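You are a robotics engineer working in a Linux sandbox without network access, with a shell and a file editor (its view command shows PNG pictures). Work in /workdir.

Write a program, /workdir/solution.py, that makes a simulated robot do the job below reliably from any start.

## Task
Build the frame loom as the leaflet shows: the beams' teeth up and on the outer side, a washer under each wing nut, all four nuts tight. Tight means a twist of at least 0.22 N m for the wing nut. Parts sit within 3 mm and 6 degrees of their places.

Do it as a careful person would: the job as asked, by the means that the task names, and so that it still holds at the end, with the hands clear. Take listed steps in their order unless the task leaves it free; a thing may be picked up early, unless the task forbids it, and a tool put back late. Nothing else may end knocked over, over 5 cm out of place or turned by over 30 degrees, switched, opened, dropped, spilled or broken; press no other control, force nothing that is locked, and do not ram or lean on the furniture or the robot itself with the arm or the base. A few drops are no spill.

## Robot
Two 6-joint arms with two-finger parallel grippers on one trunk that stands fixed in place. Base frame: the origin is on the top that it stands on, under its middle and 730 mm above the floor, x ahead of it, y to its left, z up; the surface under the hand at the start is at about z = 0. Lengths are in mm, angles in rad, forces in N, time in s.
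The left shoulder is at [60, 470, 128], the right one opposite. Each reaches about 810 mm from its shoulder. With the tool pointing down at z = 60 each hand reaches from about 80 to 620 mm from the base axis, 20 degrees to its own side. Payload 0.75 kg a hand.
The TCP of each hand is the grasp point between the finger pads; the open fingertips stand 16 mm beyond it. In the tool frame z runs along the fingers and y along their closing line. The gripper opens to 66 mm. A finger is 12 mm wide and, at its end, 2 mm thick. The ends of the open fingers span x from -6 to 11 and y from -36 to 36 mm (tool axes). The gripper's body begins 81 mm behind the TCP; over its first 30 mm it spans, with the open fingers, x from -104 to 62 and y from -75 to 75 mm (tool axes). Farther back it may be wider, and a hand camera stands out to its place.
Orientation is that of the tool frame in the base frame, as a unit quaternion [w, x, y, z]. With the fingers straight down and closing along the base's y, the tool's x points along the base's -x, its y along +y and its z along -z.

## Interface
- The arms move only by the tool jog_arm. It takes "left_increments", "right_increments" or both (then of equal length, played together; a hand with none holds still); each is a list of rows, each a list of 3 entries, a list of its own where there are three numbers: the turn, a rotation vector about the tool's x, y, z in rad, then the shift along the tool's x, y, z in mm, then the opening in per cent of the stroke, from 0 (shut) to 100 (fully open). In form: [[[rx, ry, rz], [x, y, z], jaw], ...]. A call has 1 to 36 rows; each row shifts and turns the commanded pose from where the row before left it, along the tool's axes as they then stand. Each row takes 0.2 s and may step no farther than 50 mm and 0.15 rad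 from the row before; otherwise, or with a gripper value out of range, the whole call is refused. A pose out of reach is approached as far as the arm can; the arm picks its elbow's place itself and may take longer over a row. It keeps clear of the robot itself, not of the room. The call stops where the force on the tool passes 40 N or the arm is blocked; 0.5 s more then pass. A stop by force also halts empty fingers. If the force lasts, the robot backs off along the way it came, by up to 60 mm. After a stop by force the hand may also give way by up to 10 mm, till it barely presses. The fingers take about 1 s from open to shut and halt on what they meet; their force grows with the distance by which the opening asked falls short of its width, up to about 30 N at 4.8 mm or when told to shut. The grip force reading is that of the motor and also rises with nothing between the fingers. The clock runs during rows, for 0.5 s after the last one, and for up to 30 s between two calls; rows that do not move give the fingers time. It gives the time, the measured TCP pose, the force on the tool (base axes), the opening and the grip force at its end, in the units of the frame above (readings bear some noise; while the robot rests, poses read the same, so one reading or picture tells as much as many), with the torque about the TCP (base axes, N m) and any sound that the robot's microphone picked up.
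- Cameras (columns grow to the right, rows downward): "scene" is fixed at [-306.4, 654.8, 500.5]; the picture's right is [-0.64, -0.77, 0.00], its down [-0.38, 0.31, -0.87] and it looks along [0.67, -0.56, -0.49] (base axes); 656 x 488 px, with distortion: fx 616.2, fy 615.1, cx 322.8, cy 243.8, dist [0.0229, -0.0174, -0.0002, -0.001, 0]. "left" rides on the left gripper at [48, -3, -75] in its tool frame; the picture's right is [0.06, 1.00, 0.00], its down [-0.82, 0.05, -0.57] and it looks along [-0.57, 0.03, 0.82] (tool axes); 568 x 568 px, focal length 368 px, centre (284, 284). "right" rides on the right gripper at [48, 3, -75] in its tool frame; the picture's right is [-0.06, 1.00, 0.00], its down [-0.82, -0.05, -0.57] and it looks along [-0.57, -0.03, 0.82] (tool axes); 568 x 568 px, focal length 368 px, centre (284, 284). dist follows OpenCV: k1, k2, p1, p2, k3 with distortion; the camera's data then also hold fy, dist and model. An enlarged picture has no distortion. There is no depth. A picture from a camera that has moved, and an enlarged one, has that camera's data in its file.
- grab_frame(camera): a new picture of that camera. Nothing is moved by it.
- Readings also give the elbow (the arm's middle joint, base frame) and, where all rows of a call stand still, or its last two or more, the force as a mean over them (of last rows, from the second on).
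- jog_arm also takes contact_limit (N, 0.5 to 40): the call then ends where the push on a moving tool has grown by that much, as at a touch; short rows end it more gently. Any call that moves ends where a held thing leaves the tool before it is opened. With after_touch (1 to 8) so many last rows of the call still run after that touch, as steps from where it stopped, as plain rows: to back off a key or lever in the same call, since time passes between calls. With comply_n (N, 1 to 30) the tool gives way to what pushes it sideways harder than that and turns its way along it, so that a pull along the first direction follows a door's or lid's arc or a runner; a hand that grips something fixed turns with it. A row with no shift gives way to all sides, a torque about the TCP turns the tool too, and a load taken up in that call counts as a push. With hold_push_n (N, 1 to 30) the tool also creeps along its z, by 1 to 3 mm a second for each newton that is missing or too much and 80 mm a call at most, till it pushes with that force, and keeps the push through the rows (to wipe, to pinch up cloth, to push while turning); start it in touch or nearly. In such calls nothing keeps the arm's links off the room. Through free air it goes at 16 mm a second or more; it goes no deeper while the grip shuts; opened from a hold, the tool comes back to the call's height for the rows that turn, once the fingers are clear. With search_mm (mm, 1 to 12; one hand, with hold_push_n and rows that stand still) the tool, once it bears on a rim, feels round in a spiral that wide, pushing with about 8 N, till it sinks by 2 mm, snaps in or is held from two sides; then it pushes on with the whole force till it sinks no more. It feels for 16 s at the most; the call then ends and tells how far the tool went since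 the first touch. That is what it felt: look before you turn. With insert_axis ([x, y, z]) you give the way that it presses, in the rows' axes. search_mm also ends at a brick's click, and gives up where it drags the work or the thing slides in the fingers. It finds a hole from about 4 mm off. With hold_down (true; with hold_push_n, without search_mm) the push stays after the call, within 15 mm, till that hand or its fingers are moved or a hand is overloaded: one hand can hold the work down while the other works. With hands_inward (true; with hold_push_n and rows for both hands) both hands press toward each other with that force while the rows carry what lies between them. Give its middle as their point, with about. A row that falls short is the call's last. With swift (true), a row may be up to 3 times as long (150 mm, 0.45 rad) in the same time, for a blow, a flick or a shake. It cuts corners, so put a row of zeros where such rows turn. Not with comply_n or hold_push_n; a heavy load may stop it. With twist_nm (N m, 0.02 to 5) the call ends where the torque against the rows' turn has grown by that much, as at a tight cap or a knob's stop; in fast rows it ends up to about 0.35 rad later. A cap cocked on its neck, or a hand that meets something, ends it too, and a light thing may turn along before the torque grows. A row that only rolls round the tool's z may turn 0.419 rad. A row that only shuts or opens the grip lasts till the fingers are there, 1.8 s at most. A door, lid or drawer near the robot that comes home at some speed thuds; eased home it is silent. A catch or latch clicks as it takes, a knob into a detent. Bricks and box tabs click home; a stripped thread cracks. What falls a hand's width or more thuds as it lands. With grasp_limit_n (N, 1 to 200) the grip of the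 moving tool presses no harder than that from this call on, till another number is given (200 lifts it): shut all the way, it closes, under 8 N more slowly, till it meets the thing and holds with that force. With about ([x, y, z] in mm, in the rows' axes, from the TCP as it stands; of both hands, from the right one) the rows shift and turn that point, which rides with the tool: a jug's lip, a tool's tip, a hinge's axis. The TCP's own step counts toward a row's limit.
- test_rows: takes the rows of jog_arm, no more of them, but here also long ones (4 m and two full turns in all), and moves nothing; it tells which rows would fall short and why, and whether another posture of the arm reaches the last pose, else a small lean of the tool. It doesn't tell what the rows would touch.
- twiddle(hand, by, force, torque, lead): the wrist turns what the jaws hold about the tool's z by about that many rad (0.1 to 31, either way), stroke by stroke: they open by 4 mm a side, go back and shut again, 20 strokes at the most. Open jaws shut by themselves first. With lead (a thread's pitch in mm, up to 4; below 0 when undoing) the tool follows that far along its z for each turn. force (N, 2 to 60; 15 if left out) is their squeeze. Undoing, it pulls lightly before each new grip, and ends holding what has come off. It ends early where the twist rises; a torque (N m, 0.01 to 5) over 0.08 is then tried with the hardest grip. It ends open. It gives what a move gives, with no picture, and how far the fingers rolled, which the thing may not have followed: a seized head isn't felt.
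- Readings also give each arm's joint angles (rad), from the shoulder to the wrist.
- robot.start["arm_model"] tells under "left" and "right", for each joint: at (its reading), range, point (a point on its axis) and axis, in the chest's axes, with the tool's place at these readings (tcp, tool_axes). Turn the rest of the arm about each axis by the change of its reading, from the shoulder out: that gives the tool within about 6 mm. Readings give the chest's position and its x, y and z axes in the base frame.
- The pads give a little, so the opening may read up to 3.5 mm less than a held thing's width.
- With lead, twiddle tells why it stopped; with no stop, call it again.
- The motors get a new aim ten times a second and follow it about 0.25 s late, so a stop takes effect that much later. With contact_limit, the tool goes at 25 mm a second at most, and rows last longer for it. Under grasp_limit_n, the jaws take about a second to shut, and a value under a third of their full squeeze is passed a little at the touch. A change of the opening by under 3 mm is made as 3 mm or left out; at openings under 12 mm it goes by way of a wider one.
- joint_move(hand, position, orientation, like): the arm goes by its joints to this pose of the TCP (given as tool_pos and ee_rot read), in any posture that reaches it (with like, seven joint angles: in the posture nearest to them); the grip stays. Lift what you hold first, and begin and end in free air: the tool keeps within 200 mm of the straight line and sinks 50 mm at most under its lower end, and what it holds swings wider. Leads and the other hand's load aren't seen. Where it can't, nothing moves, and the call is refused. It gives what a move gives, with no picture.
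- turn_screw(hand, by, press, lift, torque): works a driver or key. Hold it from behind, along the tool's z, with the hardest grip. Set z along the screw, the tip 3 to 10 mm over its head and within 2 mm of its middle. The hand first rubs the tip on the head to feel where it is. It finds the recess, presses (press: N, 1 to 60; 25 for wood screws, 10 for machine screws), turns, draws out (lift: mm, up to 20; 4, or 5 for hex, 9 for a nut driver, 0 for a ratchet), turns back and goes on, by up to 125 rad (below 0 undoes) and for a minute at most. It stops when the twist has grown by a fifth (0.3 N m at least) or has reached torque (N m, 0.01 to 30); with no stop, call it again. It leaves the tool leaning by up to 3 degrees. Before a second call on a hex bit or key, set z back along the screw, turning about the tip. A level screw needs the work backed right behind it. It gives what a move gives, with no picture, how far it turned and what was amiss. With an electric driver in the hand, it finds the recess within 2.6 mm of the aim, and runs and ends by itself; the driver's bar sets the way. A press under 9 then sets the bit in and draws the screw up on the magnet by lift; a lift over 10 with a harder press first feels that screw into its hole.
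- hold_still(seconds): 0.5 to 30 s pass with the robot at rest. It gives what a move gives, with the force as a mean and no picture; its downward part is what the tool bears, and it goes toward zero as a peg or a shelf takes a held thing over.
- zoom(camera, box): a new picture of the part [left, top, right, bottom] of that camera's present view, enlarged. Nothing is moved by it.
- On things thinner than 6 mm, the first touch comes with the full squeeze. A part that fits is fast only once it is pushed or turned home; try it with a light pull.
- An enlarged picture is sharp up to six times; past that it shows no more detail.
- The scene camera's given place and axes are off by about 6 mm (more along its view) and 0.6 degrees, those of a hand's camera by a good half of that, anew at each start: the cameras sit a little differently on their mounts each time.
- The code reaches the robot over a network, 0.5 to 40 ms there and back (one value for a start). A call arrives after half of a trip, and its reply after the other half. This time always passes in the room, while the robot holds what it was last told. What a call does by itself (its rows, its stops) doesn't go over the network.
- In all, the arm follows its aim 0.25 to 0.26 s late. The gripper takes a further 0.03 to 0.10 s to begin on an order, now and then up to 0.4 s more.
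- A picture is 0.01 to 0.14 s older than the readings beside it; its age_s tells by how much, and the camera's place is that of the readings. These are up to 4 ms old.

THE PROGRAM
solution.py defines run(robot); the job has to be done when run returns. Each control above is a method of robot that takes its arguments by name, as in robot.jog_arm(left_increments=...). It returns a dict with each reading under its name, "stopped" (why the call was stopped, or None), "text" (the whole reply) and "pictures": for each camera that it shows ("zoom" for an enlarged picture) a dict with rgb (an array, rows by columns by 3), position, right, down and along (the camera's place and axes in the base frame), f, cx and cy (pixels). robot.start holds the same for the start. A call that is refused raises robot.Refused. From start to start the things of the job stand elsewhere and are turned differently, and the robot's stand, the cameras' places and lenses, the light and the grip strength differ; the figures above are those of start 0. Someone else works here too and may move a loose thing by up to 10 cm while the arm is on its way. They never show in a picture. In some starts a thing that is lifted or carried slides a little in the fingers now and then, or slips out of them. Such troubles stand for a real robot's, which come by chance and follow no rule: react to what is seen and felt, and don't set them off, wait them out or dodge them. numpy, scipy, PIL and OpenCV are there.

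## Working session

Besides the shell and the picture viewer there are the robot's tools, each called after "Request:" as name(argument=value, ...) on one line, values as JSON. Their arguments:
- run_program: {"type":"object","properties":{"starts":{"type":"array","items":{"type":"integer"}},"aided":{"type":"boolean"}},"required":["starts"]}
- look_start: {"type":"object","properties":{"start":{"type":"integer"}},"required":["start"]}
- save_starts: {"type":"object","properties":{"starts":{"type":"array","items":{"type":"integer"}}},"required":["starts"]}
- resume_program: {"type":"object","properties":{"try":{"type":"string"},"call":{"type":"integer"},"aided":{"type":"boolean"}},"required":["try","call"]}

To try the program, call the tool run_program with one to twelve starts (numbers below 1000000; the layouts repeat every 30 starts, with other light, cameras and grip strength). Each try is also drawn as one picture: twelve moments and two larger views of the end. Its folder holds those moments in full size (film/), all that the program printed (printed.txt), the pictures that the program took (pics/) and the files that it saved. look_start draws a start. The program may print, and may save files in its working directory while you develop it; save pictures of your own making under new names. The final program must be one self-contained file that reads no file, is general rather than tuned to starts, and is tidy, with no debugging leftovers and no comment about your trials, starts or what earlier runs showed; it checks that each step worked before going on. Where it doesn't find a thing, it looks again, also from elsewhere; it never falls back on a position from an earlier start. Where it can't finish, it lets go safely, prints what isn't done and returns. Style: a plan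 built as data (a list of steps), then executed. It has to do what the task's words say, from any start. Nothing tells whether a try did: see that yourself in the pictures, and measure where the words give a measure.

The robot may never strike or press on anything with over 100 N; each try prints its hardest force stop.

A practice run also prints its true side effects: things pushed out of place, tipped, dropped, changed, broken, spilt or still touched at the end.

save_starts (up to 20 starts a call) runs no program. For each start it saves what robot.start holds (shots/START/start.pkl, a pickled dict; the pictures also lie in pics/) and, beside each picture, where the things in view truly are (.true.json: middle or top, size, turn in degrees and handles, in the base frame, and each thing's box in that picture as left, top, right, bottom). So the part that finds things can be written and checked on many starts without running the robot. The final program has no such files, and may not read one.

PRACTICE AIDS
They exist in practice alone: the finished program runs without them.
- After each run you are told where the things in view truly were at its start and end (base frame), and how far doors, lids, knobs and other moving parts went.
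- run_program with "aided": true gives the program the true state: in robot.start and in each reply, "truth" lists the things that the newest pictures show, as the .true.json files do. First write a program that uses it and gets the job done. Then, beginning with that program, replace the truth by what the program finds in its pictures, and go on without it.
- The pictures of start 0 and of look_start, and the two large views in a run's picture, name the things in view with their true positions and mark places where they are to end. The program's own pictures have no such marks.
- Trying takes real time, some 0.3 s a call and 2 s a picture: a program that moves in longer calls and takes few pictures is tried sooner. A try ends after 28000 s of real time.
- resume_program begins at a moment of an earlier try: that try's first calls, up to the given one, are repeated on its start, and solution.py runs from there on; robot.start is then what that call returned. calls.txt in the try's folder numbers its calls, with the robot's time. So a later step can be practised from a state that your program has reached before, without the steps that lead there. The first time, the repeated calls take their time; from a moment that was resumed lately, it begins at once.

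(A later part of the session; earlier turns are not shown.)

```bash
cd /workdir; ls; wc -l src/*.py; cat src/10_geometry.py src/20_shapes.py src/25_parts.py
```

```text
dev
pics
runs
shots
solution.py
src
start0
tmp
tools
   91 src/10_geometry.py
  124 src/20_shapes.py
  170 src/25_parts.py
  245 src/30_vision.py
  290 src/40_arm.py
  261 src/50_bench.py
  457 src/60_hands.py
  380 src/70_loom.py
   51 src/80_plan.py
 2069 total
"""Builds the frame loom: beams, washers, wing nuts, lease stick, heddle blocks, heddle bar."""
from collections import Counter
from functools import lru_cache
from itertools import islice, product

import cv2
import numpy as np

cv2.setNumThreads(1)
rad, deg, norm = np.radians, np.degrees, np.linalg.norm
EX, EY, EZ = np.eye(3)


# ---------------------------------------------------------------- rigid motions

def rot(vector):
    return cv2.Rodrigues(np.asarray(vector, float))[0]


def rot_log(R):
    sine = np.array([R[2, 1] - R[1, 2], R[0, 2] - R[2, 0], R[1, 0] - R[0, 1]]) / 2
    angle = np.arctan2(norm(sine), (np.trace(R) - 1) / 2)
    if angle > 3:
        return cv2.Rodrigues(np.ascontiguousarray(R))[0].ravel()
    return sine * (angle / norm(sine) if angle > 1e-9 else 1)


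def rot_x(a):
    c, s = np.cos(a), np.sin(a)
    return np.array([[1, 0, 0], [0, c, -s], [0, s, c]])


def rot_y(a):
    c, s = np.cos(a), np.sin(a)
    return np.array([[c, 0, s], [0, 1, 0], [-s, 0, c]])


def rot_z(a):
    c, s = np.cos(a), np.sin(a)
    return np.array([[c, -s, 0], [s, c, 0], [0, 0, 1]])


def pose(R=None, p=(0, 0, 0)):
    T = np.eye(4)
    if R is not None:
        T[:3, :3] = R
    T[:3, 3] = p
    return T


def shift(x=0.0, y=0.0, z=0.0):
    return pose(None, (x, y, z))


def flat(x, y, yaw, z=0.0):
    return pose(rot_z(yaw), (x, y, z))


def inv(T):
    return pose(T[:3, :3].T, -T[:3, :3].T @ T[:3, 3])


def apply(T, points):
    return np.asarray(points, float) @ T[:3, :3].T + T[:3, 3]


def nudge(T, step):
    """T shifted by step[:3] and turned about its own origin by step[3:], along the outer axes."""
    return pose(rot(step[3:]) @ T[:3, :3], T[:3, 3] + step[:3])


def gap(A, B):
    """The step for which nudge(A, step) is B."""
    return np.concatenate([B[:3, 3] - A[:3, 3], rot_log(B[:3, :3] @ A[:3, :3].T)])


def unit(v):
    v = np.asarray(v, float)
    return v / np.maximum(norm(v, axis=-1, keepdims=True), 1e-12)


def wrap(a):
    return (a + np.pi) % (2 * np.pi) - np.pi


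def yaw_of(T):
    return np.arctan2(T[1, 0], T[0, 0])


def dot(a, b):
    return (a * b).sum(-1)


# ---------------------------------------------------------------- shapes

WOOD, STEEL, BRASS, BEAM, TOOTH, RED, BLUE, CAP, HOLE, DARK, SLATE, PAPER, SHINY, BORE = range(14)
EDGE, SIDE, RIM = range(3)


def rectangle(x0, x1, y0, y1, z):
    return np.array([[x0, y0, z], [x1, y0, z], [x1, y1, z], [x0, y1, z]], float)


class Shape:
    """A part made of convex solids, with its edges sampled into points."""

    def __init__(self, step):
        self.step, self.rows, self.solids, self.corners, self.stuffs = step, [], [], [], []

    def add(self, X, along, n1, n2, radius, stuff, kind, length):
        extra = np.tile([radius, stuff, kind, length, len(self.solids)], (len(X), 1))
        self.rows.append(np.hstack([*np.broadcast_arrays(X, along, n1, n2), extra]))

    def line(self, a, b, n1, n2, radius, stuff, kind):
        n = max(1, int(round(norm(b - a) / self.step)))
        X = a + np.outer((np.arange(n) + 0.5) / n, b - a)
        self.add(X, unit(b - a), n1, n2, radius, stuff, kind, norm(b - a) / n)

    def loft(self, low, high, stuff, bevel=0.0, edges=True):
        """The solid between two polygons with equally many corners."""
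        corners, n = np.vstack([low, high]), len(low)
        faces = [[i, (i + 1) % n, n + (i + 1) % n, n + i] for i in range(n)] + [range(n), range(n, 2 * n)]
        middles = np.array([corners[f].mean(0) for f in faces])
        normals = unit([np.cross(corners[f], np.roll(corners[f], -1, 0)).sum(0) for f in faces])
        normals *= np.sign(dot(normals, middles - corners.mean(0)))[:, None]
        for i in range(n * edges):
            j = (i + 1) % n
            for a, b, f, g in ((i, j, i, n), (n + i, n + j, i, n + 1), (j, n + j, i, j)):
                inward = -bevel * (normals[f] + normals[g]) / (1 + normals[f] @ normals[g])
                trim = bevel * unit(corners[b] - corners[a]) / 2
                self.line(corners[a] + inward + trim, corners[b] + inward - trim,
                          normals[f], normals[g], bevel, stuff, EDGE)
        self.solids.append(np.c_[normals, dot(normals, middles)])
        self.corners.append(corners)
        self.stuffs.append(stuff)

    def box(self, x, y, length, width, z0, z1, stuff, bevel=0.0):
        span = x - length / 2, x + length / 2, y - width / 2, y + width / 2
        self.loft(rectangle(*span, z0), rectangle(*span, z1), stuff, bevel)

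    def plate(self, outline, thickness, stuff, bevel=0.0):
        """An outline in x and z, given a thickness in y."""
        low, high = (np.insert(np.array(outline, float), 1, s * thickness / 2, axis=1) for s in (-1, 1))
        self.loft(low, high, stuff, bevel)

    def ring(self, x, y, r, z, up, stuff, kind, bevel=0.0):
        n = max(24, int(2 * np.pi * r / self.step))
        a = np.arange(n) * 2 * np.pi / n
        out = np.c_[np.cos(a), np.sin(a), 0 * a]
        self.add(out * r + [x, y, z], np.cross(EZ, out), -out if kind == RIM else out,
                 up * EZ, bevel, stuff, kind, 2 * np.pi * r / n)

    def post(self, x, y, r, z0, z1, stuff, bevel=0.0, loose=False):
        for side in (1, -1):
            self.line(np.array([x, y, z0 + bevel]), np.array([x, y, z1 - bevel]), side * EX, EX, r, stuff, SIDE)
        self.ring(x, y, r - bevel, z1 - bevel, 1, stuff, EDGE, bevel)
        if loose:
            self.ring(x, y, r - bevel, z0 + bevel, -1, stuff, EDGE, bevel)
        a = np.arange(12) * np.pi / 6
        low = np.c_[x + r * np.cos(a), y + r * np.sin(a), 0 * a + z0]
        self.loft(low, low + (z1 - z0) * EZ, stuff, edges=False)

    def hole(self, x, y, r, z0, z1, stuff=HOLE):
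        self.ring(x, y, r, z0, -1, stuff, RIM)
        self.ring(x, y, r, z1, 1, stuff, RIM)

    def done(self):
        rows = np.vstack(self.rows)
        self.X, self.t, self.n1, self.n2 = (rows[:, i:i + 3] for i in (0, 3, 6, 9))
        self.radius, self.length = rows[:, 12], rows[:, 15]
        self.stuff, self.kind, self.owner = (rows[:, i].astype(int) for i in (13, 14, 16))
        self.owner[self.kind == RIM] = -1
        self.lot = (np.arange(len(rows)) * 0.6180339887) % 1
        self.planes = np.zeros((len(self.solids), max(map(len, self.solids)), 4)) + [0, 0, 0, 1e3]
        for i, planes in enumerate(self.solids):
            self.planes[i, :len(planes)] = planes
        self.middles = np.array([c.mean(0) for c in self.corners])
        self.spans = np.array([norm(c - c.mean(0), axis=1).max() for c in self.corners])
        self.tips = np.vstack(self.corners)
        self.middle = (self.tips.min(0) + self.tips.max(0)) / 2
        self.size = norm(self.tips - self.middle, axis=1).max()
        self.skin = np.vstack([self.tips, self.X[(self.kind != RIM) & (self.lot < self.length / 4)]])
        return self

    def outline(self, eye, chosen=slice(None)):
        """Points on the contour as seen from eye, their outward directions, and which of them show."""
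        X, t, n1, n2, kind = (a[chosen] for a in (self.X, self.t, self.n1, self.n2, self.kind))
        view = unit(eye - X)
        f1, f2 = dot(n1, view), dot(n2, view)
        out = unit(np.cross(t, view))
        outward = np.where((kind == RIM)[:, None], n1, n1 + n2)
        out *= np.where(kind == SIDE, dot(n1, n2), np.sign(dot(out, outward)))[:, None]
        shows = np.where(kind == EDGE, f1 * f2 < 0, (kind == SIDE) | (f2 > 0.25))
        return X + out * self.radius[chosen, None], out, shows

    def hides(self, eye, points, solids=True, margin=0.0):
        """Which of the points lie behind or within the solids chosen for each, seen from eye."""
        ray, off = points - eye, self.middles - eye
        i, k = np.nonzero(solids & (dot(off, off) - (unit(ray) @ off.T) ** 2 < (self.spans + 2 * margin) ** 2))
        planes = self.planes[k]
        room = planes[..., 3] + margin - planes[..., :3] @ eye
        speed = dot(planes[..., :3], ray[i, None])
        meet = room / np.where(speed == 0, 1e-12, speed)
        enter = np.where(speed < 0, meet, 0).max(1, initial=0)
        leave = np.where(speed >= 0, meet, 1).min(1, initial=1)
        hidden = np.zeros(len(points), bool)
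        hidden[i[leave - enter > 1e-4]] = True
        return hidden

    def distance(self, points, most):
        """About how near the nearest of the points comes to this shape, up to most."""
        points = points[((points > self.tips.min(0) - most) & (points < self.tips.max(0) + most)).all(1)]
        i, k = np.nonzero(norm(points[:, None] - self.middles, axis=2) < self.spans + most)
        planes = self.planes[k]
        return (dot(planes[..., :3], points[i, None]) - planes[..., 3]).max(1).min(initial=most)


# ---------------------------------------------------------------- the loom's parts and the hand

RAIL, BEAM_TOP, BOLT_TOP, PEG_TOP = 20.0, 36.0, 45.0, 34.0
BOLTS = [(x, y) for x in (-130, 130) for y in (-85, 85)]
TIP = np.array([3.15, 0, 16.0])
PAD = shift(3.15, 0, 13.0)
FINGER = [(16, -1.95, 8.25, 0, 1.7), (-10, -9.1, 13.7, 2.05, 12.7), (-36, -20, 22, 4, 25), (-76, -26, 26, 7, 28)]


def frame_shape():
    s = Shape(1.0)
    for y in (-85, 85):
        s.box(0, y, 300, 28, 2, RAIL, WOOD, 1.2)
        for x in (-130, 130):
            s.post(x, y, 2.85, RAIL, BOLT_TOP, STEEL, 0.9)
        for x in (-60, 2, 48):
            s.post(x, y, 2.85, RAIL, PEG_TOP, BRASS, 0.9)
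    for x in (-95, 95):
        s.box(x, 0, 28, 150, 2, 14, WOOD, 1.2)
    return s.done()


def slat_shape(width, length, height, stuff, teeth=()):
    s = Shape(1.0)
    s.box(0, 0, width, length, 0, height, stuff, 0.5)
    for y in (-85, 85):
        s.hole(0, y, 3.4, 0, height)
    for y in teeth:
        s.box(11, y, 8, 5.8, height, 23, TOOTH, 0.9)
    return s.done()


def bar_shape():
    s = Shape(1.0)
    s.box(0, 0, 16, 196, 4, 20, WOOD, 0.6)
    for y in (-104.5, 104.5):
        s.box(0, y, 24, 13, 0, 24, CAP, 1.0)
    return s.done()


def block_shape():
    s = Shape(0.5)
    s.box(0, 0, 64, 20, 0, 8.9, BLUE, 0.5)
    s.box(0, 0, 32, 20, 7, 24, BLUE, 0.5)
    for side in (-1, 1):
        s.plate([(side * x, z) for x, z in ((8.6, 22), (16, 22), (16, 40), (10.45, 40), (8.6, 37))], 20, BLUE, 0.5)
        s.hole(side * 23, 0, 3.45, 0, 8.9)
    return s.done()


def nut_shape():
    s = Shape(0.25)
    s.post(0, 0, 7, 0, 9, BRASS, 0.7, loose=True)
    s.hole(0, 0, 3.35, 0, 9, BORE)
    wing = (6.4, 2.6), (12, 4.3), (17.5, 11.3), (16.45, 16.5), (14.6, 18), (10.2, 17.85), (5.6, 8.9)
    for side in (-1, 1):
        s.plate([(side * x, z) for x, z in wing], 3.0, BRASS, 0.3)
    return s.done()


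def washer_shape():
    s = Shape(0.25)
    s.post(0, 0, 8.97, 0, 1.6, SHINY, 0.1, loose=True)
    s.hole(0, 0, 3.33, 0, 1.6)
    return s.done()


@lru_cache(100)
def hand_shape(opening, body=True, step=2.0):
    s = Shape(step)
    for side in (-1, 1):
        cuts = [rectangle(x0, x1, side * (opening / 2 + y0), side * (opening / 2 + y1), z)
                for z, x0, x1, y0, y1 in FINGER]
        for low, high in zip(cuts, cuts[1:]):
            s.loft(low, high, DARK)
    if body:
        s.box(0, 0, 64, 150, -200, -76, DARK)
        s.box(53, 0, 22, 16, -94, -66, DARK)
        s.box(-67, 0, 74, 52, -140, -83, DARK)
    s.done()
    s.lot[s.X[:, 2] < -4] = np.inf
    return s


def board_shape():
    s = Shape(1.0)
    s.box(0, 0, 130, 170, 0, 8, SLATE, 0.8)
    s.loft(rectangle(-34.5, -29.5, -80, 80, 8), rectangle(-34.5, -29.5, -80, 80, 16), SLATE, edges=False)
    return s.done()


def leaflet_shape():
    s = Shape(2.0)
    s.plate([(0, 3.5), (2, 2.5), (153, 263), (151, 264)], 420, PAPER)
    return s.done()


def stand_shape():
    """The robot's trunk and the feet of its arms."""
    s = Shape(2.0)
    s.post(0, 0, 55, 0, 110, DARK)
    s.loft(rectangle(-35, 20, -25, 25, 100), rectangle(-215, -160, -25, 25, 600), DARK)
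    for y in (-470, 470):
        s.post(60, y, 112, 0, 25, DARK)
        s.post(60, y, 97, 0, 170, DARK)
    return s.done()


MOUNTING, TURNING, MOVING = range(3)


class Grip:
    """What a grip is good for; its point, closing direction and width; where on the pads the point is to lie."""

    def __init__(self, use, point, axis, width, pad=PAD):
        self.use, self.point, self.axis, self.width, self.pad = use, np.array(point, float), axis, width, pad


def slat_grips(height, width):
    return [Grip(MOVING if y else MOUNTING, (0, y, height), EX, width) for y in (0, -45, 45)]


class Kind:
    """A sort of thing: how many there are, the stuffs it is known by, its grips, and its rests as (tilt, roll)."""

    def __init__(self, name, count, shape, stuffs, period, grips=(), rests=((0, 0),)):
        self.name, self.count, self.shape, self.stuffs, self.period = name, count, shape, stuffs, rad(period)
        self.grips = grips
        self.rests = [grounded(shape, pose(rot_x(rad(tilt)) @ rot_z(rad(roll))) @ shift(*-shape.middle))
                      for tilt, roll in rests]

    def spread(self, T):
        """How a thing may lie that rests on a level face."""
        return spread_of(10, 1, 5 if self is NUT else 1, 0.01 if self is WASHER else 10)

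    def propped(self, T):
        """How a thing may lie that has fallen on to something."""
        return spread_of(10, 12, 10, 0.01 if self is WASHER else 10)


def lowest(shape, T):
    return apply(T, shape.tips)[:, 2].min()


def grounded(shape, T):
    return shift(z=-lowest(shape, T)) @ T


FRAME = Kind('frame', 1, frame_shape(), [WOOD, BRASS], 360, [Grip(MOVING, (-15, y, 11), EY, 28) for y in (-85, 85)])
WARP_BEAM = Kind('warp beam', 2, slat_shape(30, 210, 16, BEAM, range(-54, 55, 9)), [BEAM], 360, slat_grips(6.5, 30))
STICK = Kind('lease stick', 1, slat_shape(20, 200, 9, RED), [RED], 180, slat_grips(4.3, 20))
BAR = Kind('heddle bar', 1, bar_shape(), [WOOD, CAP], 180, slat_grips(10, 16))
BLOCK = Kind('heddle block', 2, block_shape(), [BLUE], 360,
             [Grip(MOUNTING, (0, 0, 15), EY, 20), Grip(TURNING, (0, 0, 27), EX, 32), Grip(MOVING, (0, 0, 20), EZ, 40)],
             [(0, 0), (90, 0)])
NUT = Kind('wing nut', 4, nut_shape(), [BRASS], 360,
           [Grip(MOUNTING, (0, 0, 4.7), EY, 14, shift(0.6, 0, 13)), Grip(TURNING, (0, 0, 12), EX, 35),
            Grip(MOVING, (0, 0, 5.5), EZ, 11)]
           + [Grip(TURNING, (13 * side, 0, 13), unit([0.84 * side, 0, -0.54]), 10) for side in (-1, 1)],
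           [(0, 0), (90, 0), (90, 18.6), (90, -18.6), (121, 0)])
WASHER = Kind('washer', 4, washer_shape(), [SHINY], 1,
              [Grip(MOUNTING, (0, 0, 0.8), rot_z(rad(yaw))[:, 0], 18) for yaw in range(0, 180, 30)])
BOARD = Kind('parts board', 1, board_shape(), [SLATE], 180)
LEAFLET = Kind('leaflet', 1, leaflet_shape(), [PAPER], 360)
STAND = Kind('stand', 1, stand_shape(), [DARK], 360)
KINDS = [FRAME, BOARD, WARP_BEAM, STICK, BAR, BLOCK, NUT, WASHER]
# ridges that a washer overhangs on both sides: their distance from the middle, half length and height
RIDGES = {BOARD: (32, 80, 16), BLOCK: (13.2, 10, 40)}
```

```bash
cd /workdir; cat src/30_vision.py
```

```text
# ---------------------------------------------------------------- pictures

# hue (degrees), saturation and log brightness, all against the table's grey
ANY = (-9, 9)
COLOURS = {WOOD: ((-68, -46), (0.26, 0.72), ANY), BRASS: ((-100, -58), (0.62, 9), ANY),
           BEAM: ((-45, -22), (0.30, 0.9), ANY), RED: ((-20, 0), (0.40, 9), ANY),
           BLUE: ((118, 168), (0.13, 9), ANY), CAP: ((-50, -22), (0.22, 0.6), (-9, -0.2)),
           STEEL: (None, (-9, 0.22), (-0.45, 9)), TOOTH: (None, (-9, 0.27), (-0.35, 9)),
           DARK: (None, (-9, 0.3), (-9, -0.5)), SLATE: (None, (-9, 0.12), (-9, -0.3)),
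           PAPER: (None, (-9, 0.22), (0.1, 9)), SHINY: (None, (-9, 0.22), ANY),
           HOLE: (None, ANY, ANY), BORE: (None, ANY, ANY)}
HUED = np.array([COLOURS[stuff][0] is not None for stuff in range(len(COLOURS))])


def within(x, span, soft):
    return np.clip(np.minimum(x - span[0], span[1] - x) / soft + 0.5, 0, 1)


def like(colours, stuff):
    hue, saturation, light = colours
    hues, saturations, lights = COLOURS[stuff]
    score = within(saturation, saturations, 0.1) * within(light, lights, 0.2)
    return score if hues is None else score * within(hue, hues, 6)


class View:
    """A picture, the pose T of its camera, and the pixels that the fingers block."""

    def __init__(self, picture, grey):
        self.rgb, self.T = picture['rgb'], None
        self.f, self.c = float(picture['f']), np.array([picture['cx'], picture['cy']]) - 0.5
        self.size = np.array(self.rgb.shape[1::-1])
        self.cache, self.blocked = {}, np.zeros(self.rgb.shape[:2], bool)
        self.grey = self.table_grey(grey)

    def table_grey(self, usual):
        L = np.log(cv2.resize(self.rgb, None, fx=0.125, fy=0.125, interpolation=cv2.INTER_AREA) + 6.0).reshape(-1, 3)
        if usual is None:
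            return np.median(L[(np.ptp(L, axis=1) < 0.25) & (L.mean(1) > np.log(70))], 0)
        light = (L - usual).mean(1)
        plain = light[(np.ptp(L - usual, axis=1) < 0.045) & (abs(light - 0.05) < 0.33)]
        return usual + np.median(np.r_[plain, np.zeros(len(L) // 25)])

    def smooth(self, sigma):
        if sigma not in self.cache:
            self.cache[sigma] = cv2.GaussianBlur(self.rgb.astype(np.float32), (0, 0), sigma)
        return self.cache[sigma]

    def pixels(self, points):
        local = (points - self.T[:3, 3]) @ self.T[:3, :3]
        return local[..., :2] / np.maximum(local[..., 2:], 1.0) * self.f + self.c, local[..., 2]

    def ground(self, pixels, z):
        """Where the rays of these pixels meet the level z."""
        xy = (np.asarray(pixels, float) - self.c) / self.f
        rays = np.concatenate([xy, np.ones_like(xy[..., :1])], -1) @ self.T[:3, :3].T
        return self.T[:3, 3] + rays * (z - self.T[2, 3]) / np.minimum(rays[..., 2:], -0.02)

    def colours(self, rgb):
        L = np.log(rgb + 6) - self.grey.astype(np.float32)
        u, v = L[..., 0] - L[..., 1], L[..., 2] - L[..., 1]
        return deg(np.arctan2(v, u)), np.hypot(u, v), L.mean(-1)

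    def likeness(self, stuff):
        if 'colours' not in self.cache:
            self.cache['colours'] = self.colours(self.smooth(1.2))
        if ('like', stuff) not in self.cache:
            score = like(self.cache['colours'], stuff)
            if stuff == SHINY:
                width = int(12 * self.f / self.T[2, 3]) | 1
                rise = cv2.morphologyEx(self.cache['colours'][2], cv2.MORPH_TOPHAT, np.ones((width, width)))
                score *= within(rise, (0.2, 9), 0.15) * within(self.cache['colours'][2], (-0.6, 9), 0.2)
            self.cache['like', stuff] = score.astype(np.float32)
        return self.cache['like', stuff]

    def scale(self, point):
        """Pixels to the millimetre at this point."""
        return self.f / max(20.0, self.pixels(point)[1])

    def cover(self, shape, T, mm):
        """The pixels that the shape covers, with a rim."""
        width = int(2 * mm * self.scale(apply(T, shape.middle))) | 1
        return cv2.dilate((self.paint(shape, T) >= 0).astype(np.uint8), np.ones((width, width))) > 0

    def paint(self, shape, T, project=None, size=None):
        """A picture of the shape's stuffs, with -1 beside it."""
        canvas = np.full((self.size if size is None else size)[::-1], -1, np.int16)
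        for i in np.argsort(-norm(apply(T, shape.middles) - self.T[:3, 3], axis=1)):
            at, depth = (project or self.pixels)(apply(T, shape.corners[i]))
            if depth.min() > 1:
                hull = cv2.convexHull((np.clip(at, -3e4, 3e4) * 8).round().astype(np.int32))
                cv2.fillConvexPoly(canvas, hull, int(shape.stuffs[i]), shift=3)
        return canvas


def find_edges(view, shape, T, reach, blockers, spacing=4.0):
    """Looks along the normals of the shape's contour for the edges in the picture."""
    eye = apply(inv(T), view.T[:3, 3])
    X, out, shows = shape.outline(eye)
    W = apply(T, X)
    at, depth = view.pixels(W)
    along = view.pixels(W + 0.1 * shape.t @ T[:3, :3].T)[0] - at
    dense = np.where(shape.kind == EDGE, 1.0, 2.0)
    k = np.nonzero(shows & (depth > 15) & (at > 3).all(1) & (at < view.size - 4).all(1)
                   & (shape.lot < norm(along, axis=1) * 10 * shape.length * dense / spacing))[0]
    k = k[~view.blocked[at[k, 1].round().astype(int), at[k, 0].round().astype(int)]]
    beside, others = X[k] + 0.3 * out[k], shape.owner[k, None] != np.arange(len(shape.stuffs))
    alike = others & (shape.stuff[k, None] == shape.stuffs)
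    k = k[~shape.hides(eye, beside, others, -0.1) & ~shape.hides(eye, 2 * beside - eye, alike, -0.1)]
    for other, place in blockers:
        k = k[~other.hides(apply(inv(place), view.T[:3, 3]), apply(inv(place), W[k] + 0.5 * EZ))]
    if len(k) == 0:
        return None
    W, at, stuff, along = W[k], at[k], shape.stuff[k], unit(along[k])
    normal = along[:, ::-1] * [1, -1]
    normal *= np.sign(dot(normal, view.pixels(W + 0.1 * out[k] @ T[:3, :3].T)[0] - at))[:, None]
    pitch = 1.0 if reach < 16 else 2.0
    n = int(np.ceil(reach / pitch)) + 3
    steps = np.arange(-n, n + 1) * pitch
    line = at[:, None] + steps[None, :, None] * normal[:, None]
    profile = sum(cv2.remap(view.smooth(0.7 * pitch), (line + s * along[:, None]).astype(np.float32), None,
                            cv2.INTER_LINEAR, borderMode=cv2.BORDER_REPLICATE) for s in (-1.3, 0, 1.3)) / 3
    colours = view.colours(profile)
    change = (profile[:, 2:] - profile[:, :-2]) / np.exp(view.grey).astype(np.float32)
    light = change.mean(-1)
    slope = np.sqrt(dot(change, change) - 2.6 * light ** 2)
    inside = np.zeros(profile.shape[:2])
    for s in np.unique(stuff):
        inside[stuff == s] = like([c[stuff == s] for c in colours], s)
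    strength = slope[:, 2:-2]
    peak = (strength >= slope[:, 1:-3]) & (strength > slope[:, 3:-1])
    score = peak * strength ** 2 / (strength ** 2 + 0.07 ** 2) * np.maximum(inside[:, 1:-5], inside[:, :-6])
    score *= 1 - 0.9 * HUED[stuff, None] * np.minimum(inside[:, 5:-1], inside[:, 6:])
    score *= (stuff != HOLE)[:, None] | (light[:, 2:-2] < 0)
    best = (score * (0.3 + strength) * np.exp(-(steps[3:-3] / reach) ** 2)).argmax(1)
    rows = np.arange(len(k))
    a, b, c = (slope[rows, best + j] for j in (1, 2, 3))
    offset = steps[best + 3] + pitch * np.clip(0.5 * (a - c) / np.minimum(a - 2 * b + c, -1e-9), -0.5, 0.5)
    weight = np.where(score[rows, best] > 0.2, score[rows, best], 0)
    return dict(k=k, X=X[k], normal=normal, found=at + offset[:, None] * normal, weight=weight, view=view,
                leeway=np.maximum(1.5, 0.3 * view.f / depth[k]))


def misses(edges, T):
    """Pixel misses along the normals, and their slopes against a nudge of T."""
    view, normal = edges['view'], edges['normal']
    W = apply(T, edges['X'])
    at, depth = view.pixels(W)
    slope = np.c_[normal, -dot(normal, at - view.c) / view.f] * (view.f / depth)[:, None] @ view.T[:3, :3].T
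    return dot(edges['found'] - at, normal), np.hstack([slope, np.cross(W - T[:3, 3], slope)])


class Fit:
    """The pose near guess (covariance: spread) at which the shape's contour lies on the pictures' edges."""

    def __init__(self, shape, guess, spread, views, mm, blockers=()):
        self.T, self.covariance, self.share, self.count = guess, spread, 0.0, 0
        prior = np.linalg.inv(spread)
        scale = max(view.scale(apply(guess, shape.middle)) for view in views)
        first, last = np.clip(mm * scale, 5, 80), max(3.0, 0.5 * scale)
        for reach in np.r_[np.geomspace(first, last, 2 + int(2 * np.log(max(1, first / last)))), last]:
            self.edges = [e for e in (find_edges(view, shape, self.T, reach, blockers) for view in views) if e]
            if not self.edges:
                return
            weight, leeway = (np.concatenate([e[key] for e in self.edges]) for key in ('weight', 'leeway'))
            for soft in reach * np.array([0.6, 0.4, 0.25, 0.18]):
                miss, J = map(np.concatenate, zip(*[misses(e, self.T) for e in self.edges]))
                w = weight / (1 + (miss / np.maximum(soft, leeway / 2)) ** 2) ** 2 / max(1.0, 0.3 * reach) ** 2
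                H = J.T * w @ J + prior
                self.T = nudge(self.T, np.linalg.solve(H, J.T * w @ miss + prior @ gap(self.T, guess)))
        good = (weight > 0) & (abs(miss) < leeway)
        self.covariance, self.share, self.count = np.linalg.inv(H), good.mean(), good.sum()


def best_fit(shape, guesses, spread, view, mm, blockers=()):
    return max((Fit(shape, T, spread, [view], mm, blockers) for T in guesses), key=lambda f: f.share * f.count)


def spread_of(across, up, tilt, turn):
    """A pose's covariance from millimetres and degrees."""
    return np.diag(np.r_[across, across, up, rad([tilt, tilt, turn])] ** 2)


def spread_about(T, centre, mm, degrees):
    """The covariance of T if it swings about centre."""
    A = np.eye(6)
    A[:3, 3:] = np.cross(np.eye(3), T[:3, 3] - centre).T
    return A @ spread_of(mm, mm, degrees, degrees) @ A.T


def patches(view, kind, free, level):
    """The middles of the patches of the kind's colour, largest first, with their share of its size."""
    mask = ((view.likeness(kind.stuffs[0]) > 0.5) & free).astype(np.uint8)
    mask = cv2.morphologyEx(mask, cv2.MORPH_CLOSE, np.ones((5, 5)))
    _, _, stats, middles = cv2.connectedComponentsWithStats(mask)
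    sides = np.sort(np.ptp(kind.shape.tips, axis=0))
    found = []
    for area, middle in zip(stats[1:, 4], middles[1:]):
        point = view.ground(middle, level + kind.shape.middle[2])
        share = area / view.scale(point) ** 2 / (sides[1] * sides[2])
        if 0.1 < share < 2.5 and area > 25 and norm(point - view.T[:3, 3]) < 650:
            found.append((share, point))
    return sorted(found, key=lambda patch: -patch[0])


def match(view, kind, centre, free, level):
    """The likeliest poses near centre, by laying the kind's outline on its colours."""
    half, play, grain = 56, 36, kind.shape.size / 40
    steps = np.arange(-half - play, half + play) * grain
    plane = np.stack(np.meshgrid(centre[0] + steps, centre[1] + steps, centre[2]), -1)[:, :, 0]
    at = view.pixels(plane)[0].astype(np.float32)
    layers = {stuff: cv2.remap((view.likeness(stuff) - 0.4) * free, at, None, cv2.INTER_LINEAR)
              for stuff in kind.stuffs}

    def project(points):
        pixels, depth = view.pixels(points)
        return (view.ground(pixels, centre[2]) - centre)[:, :2] / grain + half, depth

    peaks = []
    for rest in kind.rests:
        ring = []
        for yaw in np.arange(0, kind.period, rad(5 if kind.shape.size > 50 else 15)):
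            T = flat(centre[0], centre[1], yaw, level) @ rest
            stencil = view.paint(kind.shape, T, project, (2 * half, 2 * half))
            score = sum(cv2.matchTemplate(layer, (stencil == stuff).astype(np.float32), cv2.TM_CCORR)
                        for stuff, layer in layers.items())
            _, best, _, (i, j) = cv2.minMaxLoc(score)
            ring.append((best, shift((i - play) * grain, (j - play) * grain) @ T))
        peaks += [peak for i, peak in enumerate(ring)
                  if peak[0] >= max(ring[i - 1][0], ring[(i + 1) % len(ring)][0])]
    peaks.sort(key=lambda peak: -peak[0])
    return [T for score, T in peaks[:3 + len(kind.rests)] if score > 0.85 * peaks[0][0] > 0]


def filling(view, kind, T, free):
    """How much of the thing shows in the picture, and how much of that has the right colour."""
    painted = view.paint(kind.shape, T)
    whole = view.paint(kind.shape, T, lambda points: (view.pixels(points)[0] / 4 + 200, view.pixels(points)[1]),
                       (540, 540))
    shows = (painted == kind.stuffs[0]) & free
    if not shows.any():
        return 0.0, 0.0
    return shows.sum() / max(shows.sum(), 16 * (whole == kind.stuffs[0]).sum()), view.likeness(kind.stuffs[0])[shows].mean()
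```

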